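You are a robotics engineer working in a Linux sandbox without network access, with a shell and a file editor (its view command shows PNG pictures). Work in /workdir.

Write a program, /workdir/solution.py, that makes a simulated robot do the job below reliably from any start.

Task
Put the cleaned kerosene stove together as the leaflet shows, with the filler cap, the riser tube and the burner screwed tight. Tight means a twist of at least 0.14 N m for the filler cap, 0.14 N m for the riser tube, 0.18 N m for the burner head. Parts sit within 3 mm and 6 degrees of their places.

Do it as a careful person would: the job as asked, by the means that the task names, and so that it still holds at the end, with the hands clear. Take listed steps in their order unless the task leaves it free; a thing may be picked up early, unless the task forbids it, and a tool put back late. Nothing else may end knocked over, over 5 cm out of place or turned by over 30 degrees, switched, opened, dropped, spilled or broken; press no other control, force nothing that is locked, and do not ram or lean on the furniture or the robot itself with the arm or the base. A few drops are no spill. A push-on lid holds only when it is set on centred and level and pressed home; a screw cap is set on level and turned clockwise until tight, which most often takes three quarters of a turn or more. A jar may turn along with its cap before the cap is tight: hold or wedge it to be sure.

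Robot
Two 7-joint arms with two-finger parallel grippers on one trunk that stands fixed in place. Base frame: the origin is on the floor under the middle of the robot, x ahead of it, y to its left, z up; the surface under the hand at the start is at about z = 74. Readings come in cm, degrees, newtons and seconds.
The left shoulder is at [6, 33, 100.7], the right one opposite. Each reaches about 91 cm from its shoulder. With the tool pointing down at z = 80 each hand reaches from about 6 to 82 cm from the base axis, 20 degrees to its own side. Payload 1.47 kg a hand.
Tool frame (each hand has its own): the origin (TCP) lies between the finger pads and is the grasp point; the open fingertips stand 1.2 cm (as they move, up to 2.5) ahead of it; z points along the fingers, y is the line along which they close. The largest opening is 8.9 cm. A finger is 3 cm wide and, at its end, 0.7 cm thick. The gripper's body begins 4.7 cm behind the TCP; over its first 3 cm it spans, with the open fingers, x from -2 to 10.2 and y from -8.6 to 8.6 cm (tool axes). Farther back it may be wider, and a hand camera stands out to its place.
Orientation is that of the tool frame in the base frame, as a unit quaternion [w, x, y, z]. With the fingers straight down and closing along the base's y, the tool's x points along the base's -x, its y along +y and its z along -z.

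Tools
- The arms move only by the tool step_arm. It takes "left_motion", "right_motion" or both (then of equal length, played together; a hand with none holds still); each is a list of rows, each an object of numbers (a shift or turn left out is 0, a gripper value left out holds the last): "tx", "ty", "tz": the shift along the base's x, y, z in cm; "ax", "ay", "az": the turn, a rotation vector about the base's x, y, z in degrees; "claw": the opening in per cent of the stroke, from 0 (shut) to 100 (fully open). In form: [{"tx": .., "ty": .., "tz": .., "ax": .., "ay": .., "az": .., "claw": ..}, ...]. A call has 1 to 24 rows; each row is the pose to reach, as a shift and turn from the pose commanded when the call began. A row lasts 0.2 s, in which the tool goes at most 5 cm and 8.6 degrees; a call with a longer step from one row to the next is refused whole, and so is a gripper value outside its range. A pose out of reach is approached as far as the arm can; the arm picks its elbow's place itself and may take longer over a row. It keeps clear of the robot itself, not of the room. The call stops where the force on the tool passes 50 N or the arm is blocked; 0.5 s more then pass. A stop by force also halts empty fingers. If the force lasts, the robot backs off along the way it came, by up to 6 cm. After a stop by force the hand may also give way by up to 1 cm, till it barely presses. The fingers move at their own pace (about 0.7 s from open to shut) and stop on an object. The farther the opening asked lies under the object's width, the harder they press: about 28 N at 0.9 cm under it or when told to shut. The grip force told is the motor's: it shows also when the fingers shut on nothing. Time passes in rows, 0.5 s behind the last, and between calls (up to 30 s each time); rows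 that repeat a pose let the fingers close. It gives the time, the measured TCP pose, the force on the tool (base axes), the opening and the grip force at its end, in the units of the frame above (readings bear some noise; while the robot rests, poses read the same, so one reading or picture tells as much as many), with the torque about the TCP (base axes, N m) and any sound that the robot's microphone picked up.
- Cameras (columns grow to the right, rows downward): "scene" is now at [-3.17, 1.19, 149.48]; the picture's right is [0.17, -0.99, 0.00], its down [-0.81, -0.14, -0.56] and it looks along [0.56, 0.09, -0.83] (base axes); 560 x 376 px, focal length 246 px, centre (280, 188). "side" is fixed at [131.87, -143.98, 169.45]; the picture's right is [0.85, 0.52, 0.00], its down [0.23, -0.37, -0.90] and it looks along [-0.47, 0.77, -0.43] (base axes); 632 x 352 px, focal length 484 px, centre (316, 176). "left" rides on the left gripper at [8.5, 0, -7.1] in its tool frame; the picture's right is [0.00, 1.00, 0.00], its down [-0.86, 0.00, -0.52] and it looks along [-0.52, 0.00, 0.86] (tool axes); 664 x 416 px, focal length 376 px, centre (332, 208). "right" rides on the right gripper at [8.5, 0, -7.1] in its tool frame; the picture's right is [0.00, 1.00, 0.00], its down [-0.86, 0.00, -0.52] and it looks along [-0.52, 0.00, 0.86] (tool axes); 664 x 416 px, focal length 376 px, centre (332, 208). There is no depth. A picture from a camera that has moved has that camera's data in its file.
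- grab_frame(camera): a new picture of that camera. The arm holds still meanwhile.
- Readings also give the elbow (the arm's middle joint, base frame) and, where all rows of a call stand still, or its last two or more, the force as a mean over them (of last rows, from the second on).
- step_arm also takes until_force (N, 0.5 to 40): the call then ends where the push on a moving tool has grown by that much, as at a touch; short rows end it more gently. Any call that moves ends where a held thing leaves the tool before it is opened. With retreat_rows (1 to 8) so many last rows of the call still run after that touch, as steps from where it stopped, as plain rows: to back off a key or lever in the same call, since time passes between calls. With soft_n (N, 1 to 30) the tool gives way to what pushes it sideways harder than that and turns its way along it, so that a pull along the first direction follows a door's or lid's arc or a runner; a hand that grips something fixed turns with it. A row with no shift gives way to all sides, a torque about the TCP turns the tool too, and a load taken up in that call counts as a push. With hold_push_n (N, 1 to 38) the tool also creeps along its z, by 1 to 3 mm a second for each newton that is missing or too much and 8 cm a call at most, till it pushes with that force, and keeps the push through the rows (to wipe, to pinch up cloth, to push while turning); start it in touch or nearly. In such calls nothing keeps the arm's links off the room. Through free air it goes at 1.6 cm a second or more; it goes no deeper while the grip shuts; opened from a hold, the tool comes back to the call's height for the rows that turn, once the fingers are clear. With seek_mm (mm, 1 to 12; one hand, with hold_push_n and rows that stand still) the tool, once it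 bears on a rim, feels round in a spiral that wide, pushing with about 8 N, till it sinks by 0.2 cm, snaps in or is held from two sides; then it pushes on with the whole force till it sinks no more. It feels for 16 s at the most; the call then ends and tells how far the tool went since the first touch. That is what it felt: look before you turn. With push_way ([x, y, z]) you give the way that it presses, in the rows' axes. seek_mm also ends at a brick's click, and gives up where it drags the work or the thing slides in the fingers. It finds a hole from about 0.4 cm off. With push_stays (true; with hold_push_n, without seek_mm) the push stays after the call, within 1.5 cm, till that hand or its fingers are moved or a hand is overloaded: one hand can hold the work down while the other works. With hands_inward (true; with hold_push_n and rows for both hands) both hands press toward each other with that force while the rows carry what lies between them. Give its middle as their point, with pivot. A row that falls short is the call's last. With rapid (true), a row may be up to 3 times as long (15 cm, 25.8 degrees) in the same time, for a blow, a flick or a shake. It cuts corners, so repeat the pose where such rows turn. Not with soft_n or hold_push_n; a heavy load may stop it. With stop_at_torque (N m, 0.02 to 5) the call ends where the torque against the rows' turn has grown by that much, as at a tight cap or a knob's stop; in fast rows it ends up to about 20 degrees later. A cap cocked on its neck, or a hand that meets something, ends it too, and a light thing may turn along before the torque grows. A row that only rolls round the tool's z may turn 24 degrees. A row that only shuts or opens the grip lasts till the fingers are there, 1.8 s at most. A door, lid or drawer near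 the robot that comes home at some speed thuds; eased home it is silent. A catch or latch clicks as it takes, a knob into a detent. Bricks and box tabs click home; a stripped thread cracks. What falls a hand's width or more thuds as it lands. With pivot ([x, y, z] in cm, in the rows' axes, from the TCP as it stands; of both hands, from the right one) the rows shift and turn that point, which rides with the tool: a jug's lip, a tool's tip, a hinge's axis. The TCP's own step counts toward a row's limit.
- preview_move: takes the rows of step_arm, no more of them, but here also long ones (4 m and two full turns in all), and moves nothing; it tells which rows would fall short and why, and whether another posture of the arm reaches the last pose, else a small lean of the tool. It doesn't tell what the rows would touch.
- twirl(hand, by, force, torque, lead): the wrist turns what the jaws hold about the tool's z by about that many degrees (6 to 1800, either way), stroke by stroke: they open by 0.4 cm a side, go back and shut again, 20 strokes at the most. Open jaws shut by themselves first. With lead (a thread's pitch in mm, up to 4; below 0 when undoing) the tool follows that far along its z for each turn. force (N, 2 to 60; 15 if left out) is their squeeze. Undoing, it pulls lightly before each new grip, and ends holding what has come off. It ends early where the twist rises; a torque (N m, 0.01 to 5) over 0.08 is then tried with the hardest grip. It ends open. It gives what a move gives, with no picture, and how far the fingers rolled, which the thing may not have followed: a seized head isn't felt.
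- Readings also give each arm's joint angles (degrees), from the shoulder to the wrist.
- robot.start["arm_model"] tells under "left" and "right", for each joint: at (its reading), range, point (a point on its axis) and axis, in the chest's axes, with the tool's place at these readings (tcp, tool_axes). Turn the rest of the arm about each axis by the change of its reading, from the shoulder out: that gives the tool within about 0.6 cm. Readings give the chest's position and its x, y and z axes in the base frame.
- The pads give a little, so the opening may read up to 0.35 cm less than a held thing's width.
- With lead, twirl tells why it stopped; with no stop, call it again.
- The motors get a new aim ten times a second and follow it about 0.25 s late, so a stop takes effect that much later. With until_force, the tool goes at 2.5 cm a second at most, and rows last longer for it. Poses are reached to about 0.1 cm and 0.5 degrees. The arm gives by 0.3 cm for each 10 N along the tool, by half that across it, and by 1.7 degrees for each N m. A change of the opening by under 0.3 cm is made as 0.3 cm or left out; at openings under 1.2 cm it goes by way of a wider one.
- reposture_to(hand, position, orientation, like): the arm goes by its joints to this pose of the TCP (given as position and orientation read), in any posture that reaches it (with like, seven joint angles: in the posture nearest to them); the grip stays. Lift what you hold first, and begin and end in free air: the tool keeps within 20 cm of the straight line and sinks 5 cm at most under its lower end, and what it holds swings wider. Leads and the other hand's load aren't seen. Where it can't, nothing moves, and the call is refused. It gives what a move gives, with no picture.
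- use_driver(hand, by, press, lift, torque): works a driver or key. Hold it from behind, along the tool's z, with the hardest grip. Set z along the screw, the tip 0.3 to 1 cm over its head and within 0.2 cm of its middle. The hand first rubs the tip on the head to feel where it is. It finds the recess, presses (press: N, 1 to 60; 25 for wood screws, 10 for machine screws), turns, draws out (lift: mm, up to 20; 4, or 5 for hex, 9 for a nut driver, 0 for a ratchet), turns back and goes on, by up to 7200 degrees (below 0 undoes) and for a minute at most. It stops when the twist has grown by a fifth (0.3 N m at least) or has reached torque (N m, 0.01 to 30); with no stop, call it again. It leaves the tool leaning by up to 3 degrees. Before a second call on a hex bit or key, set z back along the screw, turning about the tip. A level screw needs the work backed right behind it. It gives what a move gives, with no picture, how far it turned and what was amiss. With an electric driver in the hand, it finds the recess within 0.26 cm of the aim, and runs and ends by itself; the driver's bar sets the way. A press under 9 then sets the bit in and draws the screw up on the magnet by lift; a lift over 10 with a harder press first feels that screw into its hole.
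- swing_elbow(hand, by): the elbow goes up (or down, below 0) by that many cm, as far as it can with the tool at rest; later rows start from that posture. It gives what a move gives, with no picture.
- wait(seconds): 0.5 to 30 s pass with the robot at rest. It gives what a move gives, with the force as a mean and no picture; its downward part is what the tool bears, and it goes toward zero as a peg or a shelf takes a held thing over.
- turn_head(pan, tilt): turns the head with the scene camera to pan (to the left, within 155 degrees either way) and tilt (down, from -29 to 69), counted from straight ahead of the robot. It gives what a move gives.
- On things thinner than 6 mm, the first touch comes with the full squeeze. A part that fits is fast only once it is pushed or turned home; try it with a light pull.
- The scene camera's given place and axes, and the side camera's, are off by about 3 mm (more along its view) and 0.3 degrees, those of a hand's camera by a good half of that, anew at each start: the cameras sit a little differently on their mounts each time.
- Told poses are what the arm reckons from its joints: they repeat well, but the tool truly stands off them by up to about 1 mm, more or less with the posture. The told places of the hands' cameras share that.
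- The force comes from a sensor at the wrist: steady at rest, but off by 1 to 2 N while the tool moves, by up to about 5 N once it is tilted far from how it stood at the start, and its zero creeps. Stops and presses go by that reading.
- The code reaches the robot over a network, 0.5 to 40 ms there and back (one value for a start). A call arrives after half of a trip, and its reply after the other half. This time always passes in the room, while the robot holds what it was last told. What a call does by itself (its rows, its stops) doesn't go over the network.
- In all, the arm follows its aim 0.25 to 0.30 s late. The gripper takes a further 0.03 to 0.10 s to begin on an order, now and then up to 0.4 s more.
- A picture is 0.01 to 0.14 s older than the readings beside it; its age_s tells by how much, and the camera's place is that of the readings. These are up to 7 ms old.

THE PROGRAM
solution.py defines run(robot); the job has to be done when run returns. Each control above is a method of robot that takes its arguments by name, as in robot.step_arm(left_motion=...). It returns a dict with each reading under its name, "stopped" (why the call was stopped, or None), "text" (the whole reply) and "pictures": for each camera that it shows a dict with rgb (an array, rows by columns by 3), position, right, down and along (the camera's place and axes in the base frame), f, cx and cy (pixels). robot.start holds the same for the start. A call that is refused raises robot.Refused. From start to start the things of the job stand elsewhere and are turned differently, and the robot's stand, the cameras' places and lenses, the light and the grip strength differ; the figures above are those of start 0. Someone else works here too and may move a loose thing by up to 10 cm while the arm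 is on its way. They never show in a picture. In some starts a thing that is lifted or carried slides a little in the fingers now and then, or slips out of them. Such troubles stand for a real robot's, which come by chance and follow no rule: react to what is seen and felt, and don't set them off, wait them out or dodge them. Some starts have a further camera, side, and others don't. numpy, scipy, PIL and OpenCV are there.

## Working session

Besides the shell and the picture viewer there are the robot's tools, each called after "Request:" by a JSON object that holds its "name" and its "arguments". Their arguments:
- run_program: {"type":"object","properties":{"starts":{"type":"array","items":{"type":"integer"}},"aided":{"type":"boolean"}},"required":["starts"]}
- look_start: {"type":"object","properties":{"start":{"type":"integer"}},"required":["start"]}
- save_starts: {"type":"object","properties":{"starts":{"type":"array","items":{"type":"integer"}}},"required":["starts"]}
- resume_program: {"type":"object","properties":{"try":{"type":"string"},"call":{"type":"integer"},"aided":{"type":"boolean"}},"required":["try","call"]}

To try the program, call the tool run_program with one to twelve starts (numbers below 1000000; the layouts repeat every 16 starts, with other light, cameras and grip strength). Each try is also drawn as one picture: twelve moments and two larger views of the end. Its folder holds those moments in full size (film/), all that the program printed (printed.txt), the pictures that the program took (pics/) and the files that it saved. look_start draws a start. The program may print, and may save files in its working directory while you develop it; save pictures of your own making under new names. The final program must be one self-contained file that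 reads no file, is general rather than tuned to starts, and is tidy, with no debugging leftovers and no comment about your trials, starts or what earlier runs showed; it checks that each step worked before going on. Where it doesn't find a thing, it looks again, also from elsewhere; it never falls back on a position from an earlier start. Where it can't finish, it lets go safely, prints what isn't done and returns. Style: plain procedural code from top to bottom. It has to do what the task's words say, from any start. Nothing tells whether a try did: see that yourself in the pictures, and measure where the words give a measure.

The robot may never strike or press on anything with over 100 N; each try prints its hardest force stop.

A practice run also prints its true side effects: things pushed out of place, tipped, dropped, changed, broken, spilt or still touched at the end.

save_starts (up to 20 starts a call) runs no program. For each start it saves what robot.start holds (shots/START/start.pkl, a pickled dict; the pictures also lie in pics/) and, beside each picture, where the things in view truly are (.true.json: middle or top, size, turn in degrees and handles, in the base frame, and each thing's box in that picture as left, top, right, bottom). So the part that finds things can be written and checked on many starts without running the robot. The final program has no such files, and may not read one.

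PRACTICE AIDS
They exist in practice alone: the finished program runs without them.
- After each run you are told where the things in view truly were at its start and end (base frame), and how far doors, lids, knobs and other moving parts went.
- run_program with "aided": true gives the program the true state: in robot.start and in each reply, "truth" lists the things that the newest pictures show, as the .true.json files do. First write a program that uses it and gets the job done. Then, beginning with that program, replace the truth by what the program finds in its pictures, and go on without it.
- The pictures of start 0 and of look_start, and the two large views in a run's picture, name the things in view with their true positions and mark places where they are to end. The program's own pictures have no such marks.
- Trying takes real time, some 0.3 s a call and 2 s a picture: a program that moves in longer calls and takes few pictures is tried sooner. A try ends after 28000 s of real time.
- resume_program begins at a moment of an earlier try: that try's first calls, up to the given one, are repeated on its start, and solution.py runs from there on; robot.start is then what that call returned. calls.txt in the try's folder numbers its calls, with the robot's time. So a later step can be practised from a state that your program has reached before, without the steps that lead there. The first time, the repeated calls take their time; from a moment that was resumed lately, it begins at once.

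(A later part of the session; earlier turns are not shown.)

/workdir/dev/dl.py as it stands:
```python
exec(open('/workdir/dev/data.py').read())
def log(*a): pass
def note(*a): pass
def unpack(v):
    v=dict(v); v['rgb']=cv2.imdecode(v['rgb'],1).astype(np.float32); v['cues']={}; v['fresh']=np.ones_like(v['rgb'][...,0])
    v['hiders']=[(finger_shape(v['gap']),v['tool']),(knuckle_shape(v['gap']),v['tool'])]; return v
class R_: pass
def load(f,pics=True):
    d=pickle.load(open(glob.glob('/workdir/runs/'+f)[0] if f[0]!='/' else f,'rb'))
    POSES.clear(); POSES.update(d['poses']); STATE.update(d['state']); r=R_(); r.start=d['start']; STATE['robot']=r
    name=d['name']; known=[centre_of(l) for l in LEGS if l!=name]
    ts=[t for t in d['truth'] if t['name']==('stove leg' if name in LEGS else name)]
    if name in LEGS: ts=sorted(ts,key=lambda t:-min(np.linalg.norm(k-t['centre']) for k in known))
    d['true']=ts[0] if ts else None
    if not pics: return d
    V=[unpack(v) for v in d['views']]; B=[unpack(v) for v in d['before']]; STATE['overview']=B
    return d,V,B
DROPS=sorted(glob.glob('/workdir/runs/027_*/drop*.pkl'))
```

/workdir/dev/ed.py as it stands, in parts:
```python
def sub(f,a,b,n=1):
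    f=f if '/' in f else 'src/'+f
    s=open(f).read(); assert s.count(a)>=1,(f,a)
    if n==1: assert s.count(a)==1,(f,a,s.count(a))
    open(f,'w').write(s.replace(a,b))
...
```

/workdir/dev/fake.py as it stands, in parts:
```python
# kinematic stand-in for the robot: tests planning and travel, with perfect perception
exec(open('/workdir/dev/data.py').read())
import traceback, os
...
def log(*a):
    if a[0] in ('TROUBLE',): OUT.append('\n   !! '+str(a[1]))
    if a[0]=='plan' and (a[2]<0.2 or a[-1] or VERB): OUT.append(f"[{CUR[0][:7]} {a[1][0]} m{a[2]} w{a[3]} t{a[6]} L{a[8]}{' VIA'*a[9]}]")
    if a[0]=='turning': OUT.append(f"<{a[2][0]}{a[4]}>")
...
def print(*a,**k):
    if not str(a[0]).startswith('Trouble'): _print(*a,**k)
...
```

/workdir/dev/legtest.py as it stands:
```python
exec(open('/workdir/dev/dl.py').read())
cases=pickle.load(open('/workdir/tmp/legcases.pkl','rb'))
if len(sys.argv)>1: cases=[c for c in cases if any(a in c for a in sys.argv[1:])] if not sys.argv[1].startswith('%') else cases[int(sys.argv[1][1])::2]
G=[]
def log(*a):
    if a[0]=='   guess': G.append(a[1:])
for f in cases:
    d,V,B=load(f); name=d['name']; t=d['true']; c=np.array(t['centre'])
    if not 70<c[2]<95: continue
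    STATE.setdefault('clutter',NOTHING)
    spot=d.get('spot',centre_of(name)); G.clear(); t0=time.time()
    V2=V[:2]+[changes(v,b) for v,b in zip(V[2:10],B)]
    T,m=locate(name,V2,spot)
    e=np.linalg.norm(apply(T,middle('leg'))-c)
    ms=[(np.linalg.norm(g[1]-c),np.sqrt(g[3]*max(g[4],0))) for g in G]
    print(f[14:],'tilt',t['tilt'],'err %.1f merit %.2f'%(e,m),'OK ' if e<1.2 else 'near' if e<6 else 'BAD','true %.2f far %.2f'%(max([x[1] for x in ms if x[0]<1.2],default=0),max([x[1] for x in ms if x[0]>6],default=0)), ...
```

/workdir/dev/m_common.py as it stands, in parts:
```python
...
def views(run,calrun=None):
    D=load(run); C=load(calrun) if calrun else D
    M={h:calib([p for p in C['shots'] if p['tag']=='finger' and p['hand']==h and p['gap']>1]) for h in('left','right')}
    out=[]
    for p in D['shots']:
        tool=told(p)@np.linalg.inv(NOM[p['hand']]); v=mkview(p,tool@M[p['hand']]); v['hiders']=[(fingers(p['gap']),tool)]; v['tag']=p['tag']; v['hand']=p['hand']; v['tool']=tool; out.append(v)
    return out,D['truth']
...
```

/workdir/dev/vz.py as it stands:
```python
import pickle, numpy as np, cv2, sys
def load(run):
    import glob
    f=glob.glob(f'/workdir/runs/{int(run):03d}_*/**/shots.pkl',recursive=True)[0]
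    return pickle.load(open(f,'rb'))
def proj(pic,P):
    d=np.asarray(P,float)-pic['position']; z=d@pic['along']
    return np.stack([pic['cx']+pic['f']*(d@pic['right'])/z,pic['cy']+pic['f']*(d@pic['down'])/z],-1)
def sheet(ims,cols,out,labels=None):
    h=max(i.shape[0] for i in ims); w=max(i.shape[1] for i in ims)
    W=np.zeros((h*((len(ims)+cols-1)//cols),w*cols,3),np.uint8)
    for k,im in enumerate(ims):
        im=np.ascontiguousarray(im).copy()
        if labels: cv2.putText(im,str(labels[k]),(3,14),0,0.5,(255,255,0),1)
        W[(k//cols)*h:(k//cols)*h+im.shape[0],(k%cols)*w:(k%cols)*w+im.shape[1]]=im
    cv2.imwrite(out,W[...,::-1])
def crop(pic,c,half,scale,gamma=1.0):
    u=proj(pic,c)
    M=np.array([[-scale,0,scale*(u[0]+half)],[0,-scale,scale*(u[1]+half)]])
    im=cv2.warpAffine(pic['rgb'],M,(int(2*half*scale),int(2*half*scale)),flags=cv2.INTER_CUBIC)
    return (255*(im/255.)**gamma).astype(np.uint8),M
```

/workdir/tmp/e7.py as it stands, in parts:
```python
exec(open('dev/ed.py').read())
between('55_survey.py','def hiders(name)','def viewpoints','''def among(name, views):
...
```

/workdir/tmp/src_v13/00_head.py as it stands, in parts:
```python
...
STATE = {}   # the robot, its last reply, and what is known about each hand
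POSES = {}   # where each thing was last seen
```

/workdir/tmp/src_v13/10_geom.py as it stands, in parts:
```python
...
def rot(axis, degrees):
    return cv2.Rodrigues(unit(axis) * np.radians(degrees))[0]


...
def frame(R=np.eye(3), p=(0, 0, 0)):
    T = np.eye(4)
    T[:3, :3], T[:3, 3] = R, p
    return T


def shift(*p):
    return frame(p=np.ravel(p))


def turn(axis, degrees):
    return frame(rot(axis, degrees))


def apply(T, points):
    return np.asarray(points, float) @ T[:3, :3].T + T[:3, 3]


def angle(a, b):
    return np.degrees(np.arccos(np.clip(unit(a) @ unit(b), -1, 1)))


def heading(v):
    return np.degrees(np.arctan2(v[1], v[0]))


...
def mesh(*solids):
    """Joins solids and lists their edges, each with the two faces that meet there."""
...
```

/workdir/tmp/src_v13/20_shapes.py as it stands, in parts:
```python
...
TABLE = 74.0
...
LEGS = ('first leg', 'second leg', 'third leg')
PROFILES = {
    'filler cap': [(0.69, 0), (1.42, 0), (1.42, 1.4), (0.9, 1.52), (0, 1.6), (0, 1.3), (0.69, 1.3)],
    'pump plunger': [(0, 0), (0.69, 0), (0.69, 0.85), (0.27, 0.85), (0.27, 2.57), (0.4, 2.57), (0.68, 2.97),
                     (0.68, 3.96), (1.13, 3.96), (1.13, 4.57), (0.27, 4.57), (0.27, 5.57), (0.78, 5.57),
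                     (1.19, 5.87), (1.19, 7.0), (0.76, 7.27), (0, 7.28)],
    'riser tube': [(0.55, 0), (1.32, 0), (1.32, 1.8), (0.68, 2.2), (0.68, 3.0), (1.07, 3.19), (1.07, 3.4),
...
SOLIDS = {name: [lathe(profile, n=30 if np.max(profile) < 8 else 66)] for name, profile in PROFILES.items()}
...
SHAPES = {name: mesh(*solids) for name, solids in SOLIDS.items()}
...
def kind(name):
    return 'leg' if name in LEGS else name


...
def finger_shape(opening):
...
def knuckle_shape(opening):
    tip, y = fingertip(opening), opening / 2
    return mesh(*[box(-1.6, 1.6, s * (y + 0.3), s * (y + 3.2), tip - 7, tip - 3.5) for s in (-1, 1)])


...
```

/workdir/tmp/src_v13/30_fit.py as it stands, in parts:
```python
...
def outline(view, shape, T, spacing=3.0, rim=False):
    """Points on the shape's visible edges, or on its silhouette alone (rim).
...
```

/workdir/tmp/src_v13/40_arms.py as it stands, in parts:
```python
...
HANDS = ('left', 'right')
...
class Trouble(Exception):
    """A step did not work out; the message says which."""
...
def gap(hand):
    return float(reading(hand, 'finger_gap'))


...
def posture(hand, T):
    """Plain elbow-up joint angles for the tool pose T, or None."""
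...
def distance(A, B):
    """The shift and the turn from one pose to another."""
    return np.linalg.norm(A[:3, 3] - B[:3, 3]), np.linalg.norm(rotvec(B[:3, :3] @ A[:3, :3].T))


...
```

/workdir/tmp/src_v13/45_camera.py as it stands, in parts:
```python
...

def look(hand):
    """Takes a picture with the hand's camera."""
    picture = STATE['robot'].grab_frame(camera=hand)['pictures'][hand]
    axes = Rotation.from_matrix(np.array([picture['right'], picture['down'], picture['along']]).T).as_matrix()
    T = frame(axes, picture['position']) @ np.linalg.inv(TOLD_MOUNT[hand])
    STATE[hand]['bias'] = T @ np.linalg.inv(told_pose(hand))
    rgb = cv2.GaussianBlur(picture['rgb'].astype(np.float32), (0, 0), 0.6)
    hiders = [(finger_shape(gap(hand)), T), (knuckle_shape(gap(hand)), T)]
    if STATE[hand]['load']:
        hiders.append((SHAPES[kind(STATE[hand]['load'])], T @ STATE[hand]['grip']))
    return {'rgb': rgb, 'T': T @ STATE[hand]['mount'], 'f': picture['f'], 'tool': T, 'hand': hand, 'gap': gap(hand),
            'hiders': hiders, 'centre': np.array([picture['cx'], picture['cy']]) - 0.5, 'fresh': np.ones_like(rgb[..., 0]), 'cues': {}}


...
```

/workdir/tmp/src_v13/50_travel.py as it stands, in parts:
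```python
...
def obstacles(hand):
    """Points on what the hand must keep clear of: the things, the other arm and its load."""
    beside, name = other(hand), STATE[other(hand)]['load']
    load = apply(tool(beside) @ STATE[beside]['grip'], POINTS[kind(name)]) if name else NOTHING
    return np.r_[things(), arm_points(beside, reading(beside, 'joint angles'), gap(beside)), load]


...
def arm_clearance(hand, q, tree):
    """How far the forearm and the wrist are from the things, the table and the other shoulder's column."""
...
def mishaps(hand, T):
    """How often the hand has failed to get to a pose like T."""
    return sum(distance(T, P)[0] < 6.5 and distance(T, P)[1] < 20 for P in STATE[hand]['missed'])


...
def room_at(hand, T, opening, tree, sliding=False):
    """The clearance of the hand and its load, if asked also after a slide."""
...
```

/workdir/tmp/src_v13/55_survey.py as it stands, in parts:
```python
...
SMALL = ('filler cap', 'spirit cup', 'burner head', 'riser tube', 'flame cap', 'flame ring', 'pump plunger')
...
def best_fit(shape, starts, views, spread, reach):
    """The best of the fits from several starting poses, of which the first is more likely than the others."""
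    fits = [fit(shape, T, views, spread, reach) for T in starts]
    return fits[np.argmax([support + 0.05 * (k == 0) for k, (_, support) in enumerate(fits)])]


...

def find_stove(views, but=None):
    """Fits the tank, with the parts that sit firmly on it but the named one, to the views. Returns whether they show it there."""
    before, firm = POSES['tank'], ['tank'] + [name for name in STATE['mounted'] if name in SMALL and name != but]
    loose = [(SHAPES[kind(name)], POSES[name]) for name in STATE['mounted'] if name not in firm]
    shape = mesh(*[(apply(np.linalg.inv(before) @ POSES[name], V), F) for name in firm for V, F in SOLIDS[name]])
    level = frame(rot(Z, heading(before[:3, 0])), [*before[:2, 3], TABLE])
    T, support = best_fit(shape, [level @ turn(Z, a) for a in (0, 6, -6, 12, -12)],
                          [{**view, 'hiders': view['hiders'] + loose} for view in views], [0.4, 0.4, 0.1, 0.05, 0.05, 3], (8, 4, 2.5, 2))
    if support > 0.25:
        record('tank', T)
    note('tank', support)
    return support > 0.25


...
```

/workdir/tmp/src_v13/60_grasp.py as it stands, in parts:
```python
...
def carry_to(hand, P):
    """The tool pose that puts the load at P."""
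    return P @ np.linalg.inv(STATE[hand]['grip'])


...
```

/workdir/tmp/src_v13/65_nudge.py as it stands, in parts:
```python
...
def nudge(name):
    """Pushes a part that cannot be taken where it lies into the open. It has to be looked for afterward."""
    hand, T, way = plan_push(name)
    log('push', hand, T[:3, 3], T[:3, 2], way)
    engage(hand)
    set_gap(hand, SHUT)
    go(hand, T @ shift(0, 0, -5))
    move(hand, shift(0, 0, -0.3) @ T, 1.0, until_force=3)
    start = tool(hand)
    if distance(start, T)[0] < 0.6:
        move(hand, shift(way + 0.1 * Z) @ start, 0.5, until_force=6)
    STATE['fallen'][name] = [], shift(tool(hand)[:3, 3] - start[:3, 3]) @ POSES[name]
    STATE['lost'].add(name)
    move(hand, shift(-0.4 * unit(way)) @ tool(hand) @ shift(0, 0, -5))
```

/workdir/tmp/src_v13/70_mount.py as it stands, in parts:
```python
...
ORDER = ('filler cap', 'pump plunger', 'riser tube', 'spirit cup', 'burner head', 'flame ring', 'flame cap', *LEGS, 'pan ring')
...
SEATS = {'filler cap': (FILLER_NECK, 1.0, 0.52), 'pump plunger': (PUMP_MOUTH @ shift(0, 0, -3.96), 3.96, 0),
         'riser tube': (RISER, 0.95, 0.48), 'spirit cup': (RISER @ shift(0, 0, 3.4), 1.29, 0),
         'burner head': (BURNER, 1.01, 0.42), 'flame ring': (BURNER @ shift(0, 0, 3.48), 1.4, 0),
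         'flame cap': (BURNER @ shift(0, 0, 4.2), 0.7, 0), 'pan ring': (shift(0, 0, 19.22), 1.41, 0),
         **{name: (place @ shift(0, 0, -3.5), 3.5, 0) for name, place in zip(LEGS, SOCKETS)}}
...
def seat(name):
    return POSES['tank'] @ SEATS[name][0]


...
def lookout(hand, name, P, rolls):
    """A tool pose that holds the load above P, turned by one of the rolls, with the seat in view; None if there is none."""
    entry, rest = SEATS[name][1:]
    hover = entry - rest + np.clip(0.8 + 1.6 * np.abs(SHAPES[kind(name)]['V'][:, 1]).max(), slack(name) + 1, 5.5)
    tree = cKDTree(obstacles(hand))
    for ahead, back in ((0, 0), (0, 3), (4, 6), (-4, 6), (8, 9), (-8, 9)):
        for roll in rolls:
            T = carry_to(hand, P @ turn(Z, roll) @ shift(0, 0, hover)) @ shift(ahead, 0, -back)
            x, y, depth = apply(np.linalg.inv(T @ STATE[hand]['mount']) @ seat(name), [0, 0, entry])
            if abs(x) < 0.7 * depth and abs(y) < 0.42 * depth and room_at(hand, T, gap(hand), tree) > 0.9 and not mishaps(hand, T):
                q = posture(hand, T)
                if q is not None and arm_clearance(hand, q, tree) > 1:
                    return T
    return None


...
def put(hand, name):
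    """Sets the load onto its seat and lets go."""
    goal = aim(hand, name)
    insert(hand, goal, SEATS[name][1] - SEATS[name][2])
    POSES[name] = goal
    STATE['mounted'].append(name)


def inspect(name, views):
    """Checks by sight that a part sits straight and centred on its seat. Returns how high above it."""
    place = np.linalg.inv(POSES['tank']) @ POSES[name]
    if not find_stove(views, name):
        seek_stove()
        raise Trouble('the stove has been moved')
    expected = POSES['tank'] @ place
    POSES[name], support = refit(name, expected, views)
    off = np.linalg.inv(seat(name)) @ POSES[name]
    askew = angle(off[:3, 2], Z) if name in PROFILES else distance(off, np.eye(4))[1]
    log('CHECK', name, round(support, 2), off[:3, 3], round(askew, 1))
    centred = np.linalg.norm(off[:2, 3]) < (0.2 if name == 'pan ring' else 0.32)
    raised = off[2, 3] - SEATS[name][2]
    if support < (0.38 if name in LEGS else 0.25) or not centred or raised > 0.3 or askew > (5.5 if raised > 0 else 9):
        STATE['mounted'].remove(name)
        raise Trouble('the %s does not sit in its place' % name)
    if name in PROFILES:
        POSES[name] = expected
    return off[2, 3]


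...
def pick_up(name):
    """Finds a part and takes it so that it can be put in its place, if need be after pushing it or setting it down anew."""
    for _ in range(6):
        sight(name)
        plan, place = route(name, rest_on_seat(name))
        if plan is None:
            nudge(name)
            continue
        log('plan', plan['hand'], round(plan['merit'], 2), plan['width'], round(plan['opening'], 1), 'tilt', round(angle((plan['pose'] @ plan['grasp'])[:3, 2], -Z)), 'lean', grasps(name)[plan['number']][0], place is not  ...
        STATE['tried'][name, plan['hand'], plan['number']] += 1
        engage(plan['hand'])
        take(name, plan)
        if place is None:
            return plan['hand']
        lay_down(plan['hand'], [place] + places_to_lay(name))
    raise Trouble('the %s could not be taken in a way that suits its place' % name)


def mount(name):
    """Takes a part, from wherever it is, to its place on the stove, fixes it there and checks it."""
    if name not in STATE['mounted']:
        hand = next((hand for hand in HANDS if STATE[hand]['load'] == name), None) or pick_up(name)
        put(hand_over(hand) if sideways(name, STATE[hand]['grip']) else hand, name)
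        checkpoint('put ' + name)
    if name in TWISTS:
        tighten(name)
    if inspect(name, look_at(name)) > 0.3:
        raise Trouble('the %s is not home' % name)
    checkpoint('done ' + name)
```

View /workdir/tmp/a.png

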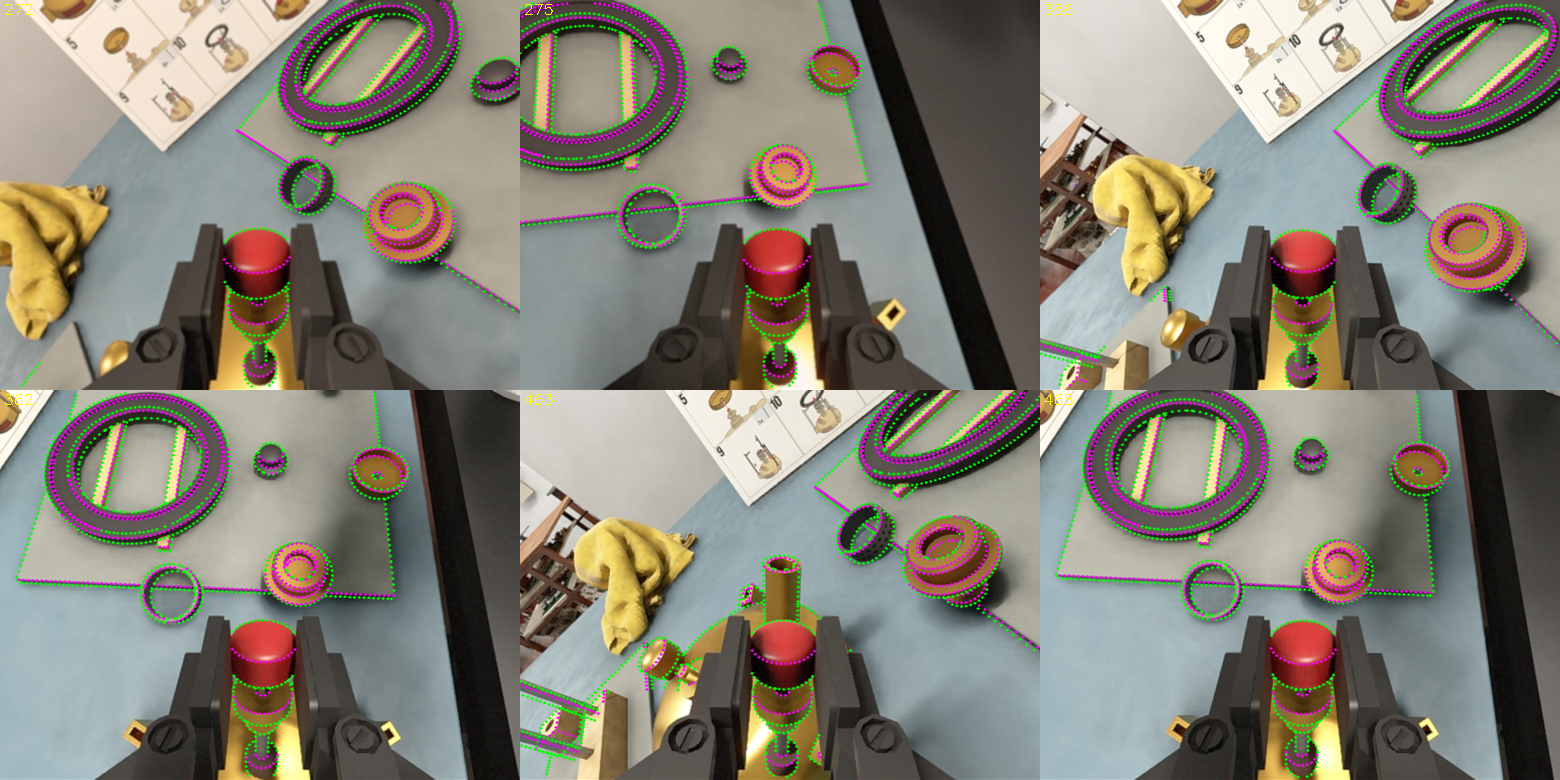

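```bash
cd /workdir && export OMP_NUM_THREADS=1 && cat > tmp/u4.py <<'E'
exec(open('/workdir/dev/data.py').read())
from collections import defaultdict
res=defaultdict(list)
for run in sorted(glob.glob('runs/038_start*'))+['runs/039_start14']:
    for f in sorted(glob.glob(run+'/v*.pkl')):
        v,poses,load=pickle.load(open(f,'rb'))
        if not load: continue
        POSES.clear(); POSES.update(poses)
        if np.linalg.norm(poses[load][:2,3]-seat(load)[:2,3])>14: continue
        v['rgb']=np.empty((416,664,0)); v['hiders']=[(finger_shape(v['gap']),v['tool']),(knuckle_shape(v['gap']),v['tool']),(SHAPES[kind(load)],poses[load])]
        firm=['tank']+[n for n in ORDER[:ORDER.index(load)] if n in SMALL]
        shape = mesh(*[(apply(np.linalg.inv(POSES['tank']) @ POSES[name], V), F) for name in firm for V, F in SOLIDS[name]])
        res[run[5:8],kind(load)].append((len(outline(v,SHAPES['tank'],poses['tank'])[0]),len(outline(v,shape,poses['tank'])[0])))
for k,r in res.items():
    r=np.array(r); print(k,len(r),'tank',np.sort(r[:,0])[:12],np.median(r[:,0]),'all',np.sort(r[:,1])[:6],np.median(r[:,1]))
E
python3 tmp/u4.py
```

```text
('038', 'filler cap') 20 tank [461 482 490 503 526 544 548 570 574 589 596 601] 592.5 all [461 482 490 503 526 544] 592.5
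('038', 'pump plunger') 18 tank [ 26  32  34  34  94 103 130 146 292 295 297 335] 293.5 all [26 28 31 32 85 90] 261.0
('038', 'riser tube') 18 tank [ 55 108 190 216 226 245 308 311 325 343 352 418] 334.0 all [ 53 107 171 218 227 237] 336.0
('038', 'spirit cup') 18 tank [456 472 474 479 485 492 500 501 510 528 540 548] 519.0 all [458 493 502 508 514 515] 559.5
('038', 'burner head') 17 tank [  0  53  84 422 429 444 445 448 456 476 497 517] 456.0 all [101 163 219 369 372 471] 579.0
('038', 'flame ring') 18 tank [379 418 422 431 452 473 486 487 504 515 518 518] 509.5 all [466 468 474 483 506 508] 541.5
('038', 'flame cap') 18 tank [476 479 486 493 498 524 527 530 543 557 568 580] 550.0 all [503 522 524 527 534 534] 571.5
('038', 'leg') 58 tank [219 219 223 223 223 227 227 228 230 247 248 249] 419.5 all [127 127 136 136 137 138] 398.5
('038', 'pan ring') 20 tank [152 156 167 168 173 195 196 197 208 217 225 229] 221.0 all [159 170 172 181 192 194] 201.5
('039', 'filler cap') 2 tank [572 625] 598.5 all [572 625] 598.5
('039', 'flame ring') 4 tank [478 513 530 542] 521.5 all [503 533 552 578] 542.5
('039', 'flame cap') 2 tank [556 592] 574.0 all [592 608] 600.0
('039', 'leg') 6 tank [222 246 463 489 501 563] 476.0 all [137 192 331 481 520 600] 406.0
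('039', 'pan ring') 2 tank [154 278] 216.0 all [199 230] 214.5
('039', 'pump plunger') 54 tank [1 1 1 1 1 1 1 1 1 1 1 1] 148.0 all [1 1 1 1 1 1] 153.0
('039', 'riser tube') 2 tank [151 192] 171.5 all [110 168] 139.0
('039', 'spirit cup') 3 tank [501 504 627] 504.0 all [518 552 687] 552.0
('039', 'burner head') 2 tank [441 473] 457.0 all [470 524] 497.0
```

```bash
cd /workdir && export OMP_NUM_THREADS=1 && python3 - <<'E'
exec(open('dev/ed.py').read())
sub('src/45_camera.py',"""def look(hand):
""","""def in_the_way(hand, T):
    \"\"\"The fingers, the knuckles and the load, as (mesh, pose) pairs for the tool pose T.\"\"\"
    name, hiders = STATE[hand]['load'], [(finger_shape(gap(hand)), T), (knuckle_shape(gap(hand)), T)]
    return hiders + [(SHAPES[kind(name)], T @ STATE[hand]['grip'])] if name else hiders


def look(hand):
""")
sub('src/45_camera.py',"""    hiders = [(finger_shape(gap(hand)), T), (knuckle_shape(gap(hand)), T)]
    if STATE[hand]['load']:
        hiders.append((SHAPES[kind(STATE[hand]['load'])], T @ STATE[hand]['grip']))
    return {'rgb': rgb, 'T': T @ STATE[hand]['mount'], 'f': picture['f'], 'tool': T, 'hand': hand, 'gap': gap(hand),
            'hiders': hiders, 'centre': np.array([picture['cx'], picture['cy']]) - 0.5, 'fresh': np.ones_like(rgb[..., 0]), 'cues': {}}
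""","""    return {'rgb': rgb, 'T': T @ STATE[hand]['mount'], 'f': picture['f'], 'centre': np.array([picture['cx'], picture['cy']]) - 0.5,
            'tool': T, 'hand': hand, 'gap': gap(hand), 'hiders': in_the_way(hand, T), 'fresh': np.ones_like(rgb[..., 0]), 'cues': {}}
""")
sub('src/55_survey.py',"""def find_stove(views, but=None):
    \"\"\"Fits the tank, with the parts that sit firmly on it but the named one, to the views. Returns whether they show it there.\"\"\"
    before, firm = POSES['tank'], ['tank'] + [name for name in STATE['mounted'] if name in SMALL and name != but]
    loose = [(SHAPES[kind(name)], POSES[name]) for name in STATE['mounted'] if name not in firm]
    shape = mesh(*[(apply(np.linalg.inv(before) @ POSES[name], V), F) for name in firm for V, F in SOLIDS[name]])
    level = frame(rot(Z, heading(before[:3, 0])), [*before[:2, 3], TABLE])
    T, support = best_fit(shape, [level @ turn(Z, a) for a in (0, 6, -6, 12, -12)],
""","""def stove_shape(but=None):
    \"\"\"One mesh of the tank and the parts that sit firmly on it, but for the named one.\"\"\"
    firm = ['tank'] + [name for name in STATE['mounted'] if name in SMALL and name != but]
    return mesh(*[(apply(np.linalg.inv(POSES['tank']) @ POSES[name], V), F) for name in firm for V, F in SOLIDS[name]])


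def find_stove(views, but=None):
    \"\"\"Fits the stove, without the named part, to the views. Returns whether they show it there.\"\"\"
    loose = [(SHAPES[kind(name)], POSES[name]) for name in STATE['mounted'] if name not in SMALL or name == but]
    level = frame(rot(Z, heading(POSES['tank'][:3, 0])), [*POSES['tank'][:2, 3], TABLE])
    T, support = best_fit(stove_shape(but), [level @ turn(Z, a) for a in (0, 6, -6, 12, -12)],
""")
sub('src/70_mount.py',"""    \"\"\"A tool pose that holds the load above P, turned by one of the rolls, with the seat in view; None if there is none.\"\"\"
""","""    \"\"\"A tool pose that holds the load above P, turned by one of the rolls, with the seat in the picture; None if there is none.

    One from which the fingers hide nearly all of the stove is the last resort.
    \"\"\"
""")
sub('src/70_mount.py',"""    tree = cKDTree(obstacles(hand))
    for ahead, back in ((0, 0), (0, 3), (4, 6), (-4, 6), (8, 9), (-8, 9)):
        for roll in rolls:
            T = carry_to(hand, P @ turn(Z, roll) @ shift(0, 0, hover)) @ shift(ahead, 0, -back)
            x, y, depth = apply(np.linalg.inv(T @ STATE[hand]['mount']) @ seat(name), [0, 0, entry])
            if abs(x) < 0.7 * depth and abs(y) < 0.42 * depth and room_at(hand, T, gap(hand), tree) > 0.9 and not mishaps(hand, T):
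                q = posture(hand, T)
                if q is not None and arm_clearance(hand, q, tree) > 1:
                    return T
    return None
""","""    tree, stove, blind = cKDTree(obstacles(hand)), stove_shape(), []
    for ahead, back in ((0, 0), (0, 3), (4, 6), (-4, 6), (8, 9), (-8, 9)):
        for roll in rolls:
            T = carry_to(hand, P @ turn(Z, roll) @ shift(0, 0, hover)) @ shift(ahead, 0, -back)
            view = {**STATE['overview'][0], 'T': T @ STATE[hand]['mount'], 'hiders': in_the_way(hand, T)}
            x, y, depth = apply(np.linalg.inv(view['T']) @ seat(name), [0, 0, entry])
            if abs(x) < 0.7 * depth and abs(y) < 0.42 * depth and room_at(hand, T, gap(hand), tree) > 0.9 and not mishaps(hand, T):
                q = posture(hand, T)
                if q is not None and arm_clearance(hand, q, tree) > 1:
                    if len(outline(view, stove, POSES['tank'])[0]) > 60:
                        return T
                    blind.append(T)
    return blind[0] if blind else None
""")
E
cat dev/fake.py; sed -n 1,20p dev/tight2.py
```

```text
# kinematic stand-in for the robot: tests planning and travel, with perfect perception
exec(open('/workdir/dev/data.py').read())
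import traceback, os
OUT=[]; VERB=os.environ.get('VERB')
def log(*a):
    if a[0] in ('TROUBLE',): OUT.append('\n   !! '+str(a[1]))
    if a[0]=='plan' and (a[2]<0.2 or a[-1] or VERB): OUT.append(f"[{CUR[0][:7]} {a[1][0]} m{a[2]} w{a[3]} t{a[6]} L{a[8]}{' VIA'*a[9]}]")
    if a[0]=='turning': OUT.append(f"<{a[2][0]}{a[4]}>")
def note(*a): pass
def checkpoint(*a): pass
CUR=['']
class Fake:
    class Refused(Exception): pass
    def __init__(s,st):
        s.start=st; s.q={h:np.array(st[h+'_joint angles'],float) for h in HANDS}; s.g={h:8.89 for h in HANDS}; s.w={h:0 for h in HANDS}; s.t=0; s.n=0; s.low={}
    def reply(s,stopped=None):
        r={'stopped':stopped,'text':'','time_s':s.t}; s.n+=1
        for h in HANDS:
            T=forward(h,s.q[h])[0]
            r.update({h+'_position':T[:3,3],h+'_orientation':np.roll(Rotation.from_matrix(T[:3,:3]).as_quat(),1),h+'_finger_gap':s.g[h],h+'_joint angles':s.q[h].copy(),h+'_force':np.zeros(3),h+'_wrist_torque':np.zeros(3)})
        return r
    def step_arm(s,left_motion=None,right_motion=None,**o):
        h='left' if left_motion else 'right'; rows=left_motion or right_motion; T0=forward(h,s.q[h])[0]; s.t+=.5+.2*len(rows)
        assert len(rows)<=24
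        for r in rows:
            T=frame(Rotation.from_rotvec([r['ax'],r['ay'],r['az']],degrees=True).as_matrix()@T0[:3,:3],T0[:3,3]+[r['tx'],r['ty'],r['tz']])
            q=inverse(h,T,s.q[h],0,0)
            if q is None: OUT.append(f'\n   ~~ row falls short {CUR[0]} {h} {T[:3,3].round()} {s.q[h].round()} '+' '.join(f.name for f in traceback.extract_stack()[-6:-3])); break
            s.q[h]=q
            if 'claw' in r: s.g[h]=max(r['claw']*STROKE/100,min(s.w[h],s.g[h]))
        if 'until_force' not in o and 'stop_at_torque' not in o and 'tank' in POSES:
            ot=arm_points(other(h),s.q[other(h)],s.g[other(h)])
            c=min(clearance(shift(0,0,50)@forward(h,s.q[h])[0],s.g[h],ot+50*Z)+1,arm_clearance(h,s.q[h],cKDTree(ot))+1)
            if c<1.1: OUT.append(f'\n   ~~ arms close {c:.1f} {CUR[0]} {h} {forward(h,s.q[h])[0][:3,3].round()} {forward(other(h),s.q[other(h)])[0][:3,3].round()} hand {clearance(forward(h,s.q[h])[0],s.g[h],ot):.1f} '+' '.join(f.name for f in traceback.extract_stack()[-8:-4]))
        return s.reply()
    def preview_move(s,**a): return {'text':''}
    def reposture_to(s,hand,position,orientation,like):
        P=np.array([forward(hand,s.q[hand]+(np.array(like)-s.q[hand])*t)[0][:3,3] for t in np.linspace(0,1,25)])
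        if cKDTree(np.linspace(P[0],P[-1],50)).query(P)[0].max()>20 or min(P[0,2],P[-1,2])-P[:,2].min()>5: OUT.append('\n  ~~ corridor')
        if like[3]>165: OUT.append(f'(q4 {like[3]:.0f} {CUR[0][:6]})')
        s.t+=1+np.abs(np.array(like)-s.q[hand]).max()/60; s.q[hand]=np.array(like); return s.reply()
def look(hand): return {'hiders':[],'T':tool(hand),'hand':hand,'tool':tool(hand)}
def in_hand(*a): return 1
def find_stove(*a): return True
def refit(name,T,views): return T,1
def polish(name,T,*a): return T,1
def candidates(name,views,spots): return [(POSES[CUR[0]],1)]
def among(name,views): return views
def survey():
    for h in HANDS: overview(h)
_take,_hold,_stroke,_letgo=take,hold_tank,stroke,let_go
def take(name,plan): STATE['robot'].w[plan['hand']]=plan['width']; _take(name,plan)
def hold_tank(hand,T,w): STATE['robot'].w[hand]=w; STATE['robot'].w[other(hand)]=GRIPS[CUR[0]][0][0]; _hold(hand,T,w)
def stroke(hand,span,pace,wanted):
    t,f=_stroke(hand,span,pace,wanted); return t,0.3*((np.linalg.inv(seat(CUR[0]))@POSES[CUR[0]])[2,3]<0.1)
def lower(hand,goal,force,beyond):
    move(hand,carry_to(hand,goal),until_force=3); return 0
_lay=lay_down
def lay_down(hand,places):
    name=STATE[hand]['load']; _lay(hand,places)
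    if name not in LEGS or POSES[name][2,2]<.9: POSES[name]=laid(name,centre_of(name)[:2],POSES[name][:3,:3])
_mount=mount
def mount(name): CUR[0]=name; _mount(name)
def trial(s,change=None,order=None):
    global ORDER
    P,c,st=pickle.load(open(f'/workdir/tmp/scene{s}.pkl','rb'))
    POSES.clear(); POSES.update(P); OUT.clear(); r=Fake(st); t0=time.time()
    STATE.update(robot=r,clutter=np.r_[c,NOTHING],surveys=0,mounted=[],taken=set(),fallen={},lost=set(),tried=Counter(),engaged='right'); STATE['now']=r.reply()
    for h in HANDS: STATE[h]={'bias':np.eye(4),'mount':TOLD_MOUNT[h],'sent':told_pose(h),'missed':[],'load':None,'holds tank':False}
    for h in HANDS: move(h,shift(0,0,max(0,108-tool(h)[2,3]))@tool(h))
    if not order: survey()
    for name in ORDER:
        if order and name not in order:
            if ORDER.index(name)>ORDER.index(order[-1]): break
            POSES[name]=seat(name); STATE['mounted'].append(name); continue
        if change: change(name)
        if persist(mount,name,tries=3): OUT.append('\n   FAILED '+name); r.q={h:posture(h,PARKED[h]) for h in HANDS}; STATE['now']=r.reply(); [STATE[h].update({'load':None,'holds tank':False}) for h in HANDS]; POSES[name]=seat(name); STATE['mounted']=list(ORDER[:ORDER.index(name)+1])
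    persist(clear_hands)
    return f'{s}: sim {r.t:.0f}s {r.n} calls cpu {time.time()-t0:.0f}s '+' '.join(OUT)
_go=go
def go(hand,T,opening=None):
    try: _go(hand,T,opening)
    except Trouble as e:
        tree=cKDTree(obstacles(hand))
        r=exits(hand,tool(hand),gap(hand),tree,reading(hand,'joint angles')); f=exits(hand,T,opening or gap(hand),tree)
        g=lambda c:[(round(float(P[2,3]),1),round(float(room_at(hand,P,gap(hand),tree)),2),round(float(arm_clearance(hand,q,tree)),1)) for P,q in c]
        OUT.append(f"\n   GO FAIL {[x.name for x in traceback.extract_stack()[-4:-1]]} from {tool(hand)[:3,3].round(1)} {tool(hand)[:3,2].round(2)} {reading(hand,'joint angles').round()} to {T[:3,3].round(1)} {T[:3,2].round(2)} {posture(hand,T)}\n      rises {g(r)}\n      falls {g(f)}")
        raise
_print=print
def print(*a,**k):
    if not str(a[0]).startswith('Trouble'): _print(*a,**k)
if __name__=='__main__':
    for s in eval(sys.argv[1]): print(trial(s),flush=True)
# the cases that tight.py found, run through the kinematic stand-in
import sys
av=sys.argv[:]; sys.argv=sys.argv[:1]
exec(open('/workdir/dev/tight.py').read())
_log=log
def log(*a):
    _log(a[0],*a[1:])
    if a[0]=='push': OUT.append(f"(push {a[1][0]} tilt {angle(a[3],-Z):.0f} z {a[2][2]:.1f} way {a[4][:2].round(1)} {time.time()-T0[0]:.0f}s)")
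def recover(name):
    P=STATE['fallen'][name][1]; POSES[name]=laid(name,apply(P,middle(kind(name)))[:2],P[:3,:3]); STATE['lost'].remove(name)
def wrong_way_round(*a): return False
_pp=plan_push; T0=[0]
def plan_push(name): T0[0]=time.time(); return _pp(name)
cases=[c for f in sorted(glob.glob(av[1])) for c in pickle.load(open(f,'rb'))]
for i,(s,name,T) in list(enumerate(cases))[eval(av[2]) if av[2:] else slice(None)]:
    setup(s,name); POSES[name]=T; STATE['taken'].add(name); STATE['fallen'][name]=[T],T; t0=time.time(); c=centre_of(name)
    print(i,s,name,c.round(1),persist(mount,name,tries=3),' '.join(OUT),f'{time.time()-t0:.0f}s',flush=True)
```

```bash
cd /workdir && export OMP_NUM_THREADS=1 && python3 - <<'E'
exec(open('dev/ed.py').read())
sub('src/70_mount.py',"""def inspect(name, views):
    \"\"\"Checks by sight that a part sits straight and centred on its seat. Returns how high above it.\"\"\"
""","""def sits(name):
    \"\"\"Whether a part was last seen straight and centred on its seat, and no higher than when it is set on.\"\"\"
    off = np.linalg.inv(seat(name)) @ POSES[name]
    askew = angle(off[:3, 2], Z) if name in PROFILES else distance(off, np.eye(4))[1]
    centred, raised = np.linalg.norm(off[:2, 3]) < (0.2 if name == 'pan ring' else 0.32), off[2, 3] - SEATS[name][2]
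    log('CHECK', name, off[:3, 3], round(askew, 1))
    return centred and -1.5 < raised <= 0.3 and askew <= (5.5 if raised > 0 else 9)


def inspect(name, views):
    \"\"\"Checks by sight that a part sits on its seat. Returns how high above it.\"\"\"
""")
sub('src/70_mount.py',"""    off = np.linalg.inv(seat(name)) @ POSES[name]
    askew = angle(off[:3, 2], Z) if name in PROFILES else distance(off, np.eye(4))[1]
    log('CHECK', name, round(support, 2), off[:3, 3], round(askew, 1))
    centred = np.linalg.norm(off[:2, 3]) < (0.2 if name == 'pan ring' else 0.32)
    raised = off[2, 3] - SEATS[name][2]
    if support < (0.38 if name in LEGS else 0.25) or not centred or raised > 0.3 or askew > (5.5 if raised > 0 else 9):
        STATE['mounted'].remove(name)
        raise Trouble('the %s does not sit in its place' % name)
    if name in PROFILES:
        POSES[name] = expected
    return off[2, 3]
""","""    log('  support', round(support, 2))
    if not sits(name) or support < (0.38 if name in LEGS else 0.25):
        STATE['mounted'].remove(name)
        raise Trouble('the %s does not sit in its place' % name)
    height = (np.linalg.inv(seat(name)) @ POSES[name])[2, 3]
    if name in PROFILES:
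        POSES[name] = expected
    return height
""")
sub('src/70_mount.py',"""    \"\"\"Finds a part and takes it so that it can be put in its place, if need be after pushing it or setting it down anew.\"\"\"
""","""    \"\"\"Finds a part and takes it so that it can be put in its place, if need be after pushing it or setting it down anew.

    Returns the hand, or None if the part has fallen into its place, where the fingers cannot get at it.
    \"\"\"
""")
sub('src/70_mount.py',"""        if plan is None:
            nudge(name)
""","""        if plan is None and sits(name):
            STATE['mounted'].append(name)
            return None
        if plan is None:
            nudge(name)
""")
sub('src/70_mount.py',"""    if name not in STATE['mounted']:
        hand = next((hand for hand in HANDS if STATE[hand]['load'] == name), None) or pick_up(name)
        put(""","""    hand = next((hand for hand in HANDS if STATE[hand]['load'] == name), None)
    if not hand and name not in STATE['mounted']:
        hand = pick_up(name)
    if hand:
        put(""")
sub('src/65_nudge.py',"0.5, until_force=6)","0.5, until_force=3.5)")
sub('dev/fake.py',"engaged='right');","engaged='right',overview=[{'f':376,'centre':np.array([332,208]),'rgb':np.empty((416,664,0))}]);")
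E
grep -n "until_force': 6" runs/039_*/log.txt | cut -c1-200 | grep -v start8 | grep -v "start1/"; sleep 420; cat tmp/leg_base.txt | tail -n +20; echo; cat tmp/leg_new.txt
```

```text
runs/039_start14/log.txt:164:123 step l {'until_force': 6} p[40.05 38.15 78.97] f[ 0.5 -1.2 -1.6] m[ 0.07  0.1  -0.05] g0.19/0 
runs/039_start14/log.txt:237:169 step l {'until_force': 6} p[47.48 39.27 78.21] f[-0.1 -0.2 -1.3] m[-0.01  0.06 -0.02] g0.12/0 
runs/039_start14/log.txt:835:599 step r {'until_force': 6} p[29.09 -8.24 77.67] f[-0.5  0.6 -0.3] m[-0.11 -0.05  0.01] g0.12/0 
runs/039_start14/log.txt:898:644 step l {'until_force': 6} p[32.62 -7.65 77.69] f[-0.4 -0.2 -0.2] m[ 0.03 -0.08  0.03] g0.19/0 
runs/039_start14/log.txt:1181:850 step l {'until_force': 6} p[41.33  3.24 77.85] f[-1.   1.4  3.8] m[-0.3  -0.23  0.02] g0.12/0 
runs/039_start14/log.txt:1242:894 step l {'until_force': 6} p[42.71  2.31 76.81] f[-0.2  0.   0.6] m[ 0.02 -0.06  0.03] g0.07/0 
runs/039_start14/log.txt:1307:942 step l {'until_force': 6} p[36.96  1.62 76.96] f[0.7 1.7 3.5] m[-0.56  0.15  0.05] g0.17/0 
runs/039_start14/log.txt:1360:983 step l {'until_force': 6} p[43.25  3.29 77.37] f[-1.   1.9  2.1] m[-0.37 -0.34  0.08] g0.19/0 
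runs/039_start14/log.txt:1650:1181 step l {'until_force': 6} p[48.53 26.57 77.41] f[-0.3 -0.1  1. ] m[ 0.06 -0.11  0.04] g0.24/0 
runs/039_start196/log.txt:164:123 step l {'until_force': 6} p[42.45 47.24 77.37] f[0.2 0.1 0.1] m[-0.02  0.03 -0.01] g0.10/0 
runs/039_start196/log.txt:233:167 step l {'until_force': 6} p[56.17 52.35 76.58] f[ 0.3 -0.3  0.4] m[ 0.03  0.04 -0.03] g0.17/0 
runs/039_start196/log.txt:617:454 step l {'until_force': 6} p[36.31 -3.06 77.57] f[-0.3 -0.2  0.5] m[ 0.01 -0.04 -0.01] g0.07/0 
runs/039_start196/log.txt:679:500 step l {'until_force': 6} p[38.64 -0.6  77.33] f[0.1 0.  0.3] m[-0.03  0.03 -0.02] g0.07/0 
runs/039_start196/log.txt:801:588 step l {'until_force': 6} p[34.24 -9.61 77.71] f[-0.2  0.   0.3] m[-0.05 -0.04 -0.03] g0.24/0 
runs/039_start196/log.txt:865:631 step l {'until_force': 6} p[35.66 -2.67 77.97] f[0.  0.2 0.2] m[-0.07 -0.02 -0.02] g0.28/0 
runs/039_start2/log.txt:232:173 step l {'until_force': 6} p[ 33.17 -28.06  78.05] f[ 0.  -0.2 -0.3] m[ 0.05  0.01 -0.02] g0.12/0 
runs/039_start2/log.txt:285:216 step l {'until_force': 6} p[ 32.26 -26.88  78.38] f[-0.3  0.   0.1] m[ 0.02  0.05 -0.01] g0.12/0 
runs/039_start2/log.txt:645:492 step l {'until_force': 6} p[48.69 -4.32 77.54] f[ 0.3  0.1 -0.4] m[-0.01  0.08 -0.01] g0.16/0 
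runs/039_start2/log.txt:709:540 step l {'until_force': 6} p[49.44 -4.54 76.85] f[ 0.2  0.1 -0.5] m[-0.01  0.08  0.  ] g0.16/0 
runs/039_start2/log.txt:843:632 step l {'until_force': 6} p[ 41.03 -18.79  77.55] f[ 0.1 -0.9  1.7] m[0.03 0.07 0.  ] g0.08/0 
runs/039_start2/log.txt:897:671 step l {'until_force': 6} p[ 42.02 -11.51  78.06] f[ 0.   0.1 -0.7] m[-0.02  0.03  0.  ] g0.16/0 
runs/039_start2/log.txt:997:737 step l {'until_force': 6} p[47.29  7.84 93.86] f[2.2 3.4 0.2] m[-0.01  0.02  0.05] g0.16/1 
runs/039_start9/log.txt:215:160 step l {'until_force': 6} p[ 31.81 -17.59  78.  ] f[-1.4  0.7  0.3] m[-0.14 -0.2  -0.02] g0.20/0 
runs/039_start9/log.txt:277:204 step l {'until_force': 6} p[ 34.02 -14.92  78.13] f[-1.5  0.4  0.9] m[-0.05 -0.24 -0.01] g0.13/0 
runs/039_start9/log.txt:587:423 step l {'until_force': 6} p[28.2   0.79 78.35] f[-1.4 -0.4  0.4] m[ 0.07 -0.21 -0.01] g0.15/0 
runs/039_start9/log.txt:647:469 step l {'until_force': 6} p[26.48  7.   78.13] f[-1.4  0.   1.1] m[ 0.04 -0.26 -0.01] g0.13/0 stopped in row 11 (left hand): the force on the tool changed by as much as
runs/039_start9/log.txt:954:693 step l {'until_force': 6} p[ 33.21 -21.33  78.1 ] f[-2.2  0.3  0.8] m[-0.04 -0.33 -0.04] g0.08/0 
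runs/039_start9/log.txt:1019:736 step l {'until_force': 6} p[ 35.12 -17.5   77.68] f[-1.7 -0.1  0.9] m[ 0.02 -0.26 -0.04] g0.13/0 
030_start53/drop0145.pkl tilt 90 err 0.5 merit 0.52 OK  true 0.50 far 0.00 50s
030_start56/drop0070.pkl tilt 93 err 0.1 merit 0.61 OK  true 0.59 far 0.34 58s
030_start56/drop0161.pkl tilt 81 err 0.4 merit 0.77 OK  true 0.74 far 0.37 44s
030_start56/drop0251.pkl tilt 90 err 0.2 merit 0.48 OK  true 0.48 far 0.45 48s
030_start61/drop0077.pkl tilt 90 err 63.5 merit 0.32 BAD true 0.00 far 0.29 46s
030_start61/drop0177.pkl tilt 90 err 26.5 merit 0.77 BAD true 0.00 far 0.74 49s
032_start133/drop0297.pkl tilt 66 err 0.2 merit 0.51 OK  true 0.51 far 0.35 47s
032_start139/drop0666.pkl tilt 88 err 0.3 merit 0.59 OK  true 0.59 far 0.00 49s
039_start1/drop0793.pkl tilt 78 err 4.0 merit 0.46 near true 0.43 far 0.00 47s
039_start1/drop0846.pkl tilt 78 err 0.2 merit 0.54 OK  true 0.51 far 0.00 45s
039_start1/drop0946.pkl tilt 90 err 51.4 merit 0.29 BAD true 0.00 far 0.26 47s

027_start48/drop0599.pkl tilt 90 err 0.2 merit 0.61 OK  true 0.58 far 0.00 47s
027_start48/drop0664.pkl tilt 86 err 0.1 merit 0.75 OK  true 0.72 far 0.00 52s
027_start48/drop0795.pkl tilt 90 err 0.1 merit 0.69 OK  true 0.66 far 0.00 53s
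027_start52/drop1318.pkl tilt 90 err 0.2 merit 0.82 OK  true 0.80 far 0.00 55s
027_start53/drop0520.pkl tilt 78 err 3.4 merit 0.43 near true 0.00 far 0.42 50s
027_start53/drop0597.pkl tilt 90 err 0.3 merit 0.50 OK  true 0.48 far 0.42 51s
027_start56/drop0542.pkl tilt 107 err 0.1 merit 0.42 OK  true 0.42 far 0.24 50s
027_start56/drop0660.pkl tilt 78 err 0.2 merit 0.66 OK  true 0.63 far 0.00 50s
027_start61/drop0706.pkl tilt 86 err 0.1 merit 0.59 OK  true 0.56 far 0.00 47s
030_start48/drop0073.pkl tilt 78 err 0.1 merit 0.70 OK  true 0.68 far 0.00 53s
030_start48/drop0147.pkl tilt 73 err 0.2 merit 0.62 OK  true 0.62 far 0.00 49s
030_start48/drop0245.pkl tilt 99 err 2.7 merit 0.49 near true 0.00 far 0.00 47s
030_start50/drop0075.pkl tilt 94 err 0.2 merit 0.65 OK  true 0.62 far 0.00 53s
```

```bash
cd /workdir && export OMP_NUM_THREADS=1 && sed -i 's/0.5, until_force=3.5)/0.5, until_force=3)/' src/65_nudge.py && pkill -f "legtest.py$"; timeout 560 python3 dev/fake.py "[0,3,6,9,14]"; cat tmp/leg_new.txt | tail -n +14
```

```text
0: sim 684s 408 calls cpu 105s <l180> [riser t l m0.11 w2.64 t46 L45] <l180> <l180>
3: sim 736s 444 calls cpu 139s <l120> [pump pl l m0.23 w2.38 t60 L60 VIA] [pump pl l m-0.59 w2.38 t31 L115] <l180> <l180>
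6: sim 671s 404 calls cpu 98s <r180> [riser t l m-0.51 w2.64 t28 L65] <l180> <l180>
9: sim 689s 422 calls cpu 90s <l120> [riser t r m0.1 w2.64 t27 L65] <l180> <l180>
14: sim 668s 412 calls cpu 107s <r180> [riser t r m-0.91 w2.64 t71 L55] <r180> <r180>
030_start50/drop0139.pkl tilt 79 err 0.0 merit 0.62 OK  true 0.62 far 0.00 49s
030_start50/drop0195.pkl tilt 90 err 0.1 merit 0.64 OK  true 0.61 far 0.00 48s
030_start50/drop0325.pkl tilt 96 err 0.1 merit 0.61 OK  true 0.59 far 0.00 51s
030_start52/drop0132.pkl tilt 87 err 0.6 merit 0.50 OK  true 0.48 far 0.00 51s
030_start52/drop0248.pkl tilt 78 err 0.2 merit 0.64 OK  true 0.61 far 0.00 48s
030_start53/drop0077.pkl tilt 90 err 0.2 merit 0.49 OK  true 0.49 far 0.00 49s
030_start53/drop0145.pkl tilt 90 err 0.5 merit 0.51 OK  true 0.48 far 0.00 47s
030_start56/drop0070.pkl tilt 93 err 0.1 merit 0.72 OK  true 0.70 far 0.00 47s
030_start56/drop0161.pkl tilt 81 err 0.3 merit 0.79 OK  true 0.77 far 0.47 40s
030_start56/drop0251.pkl tilt 90 err 0.2 merit 0.54 OK  true 0.53 far 0.47 48s
030_start61/drop0077.pkl tilt 90 err 0.7 merit 0.58 OK  true 0.58 far 0.30 47s
030_start61/drop0177.pkl tilt 90 err 26.5 merit 0.77 BAD true 0.00 far 0.74 49s
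032_start133/drop0297.pkl tilt 66 err 0.2 merit 0.46 OK  true 0.45 far 0.36 48s
```

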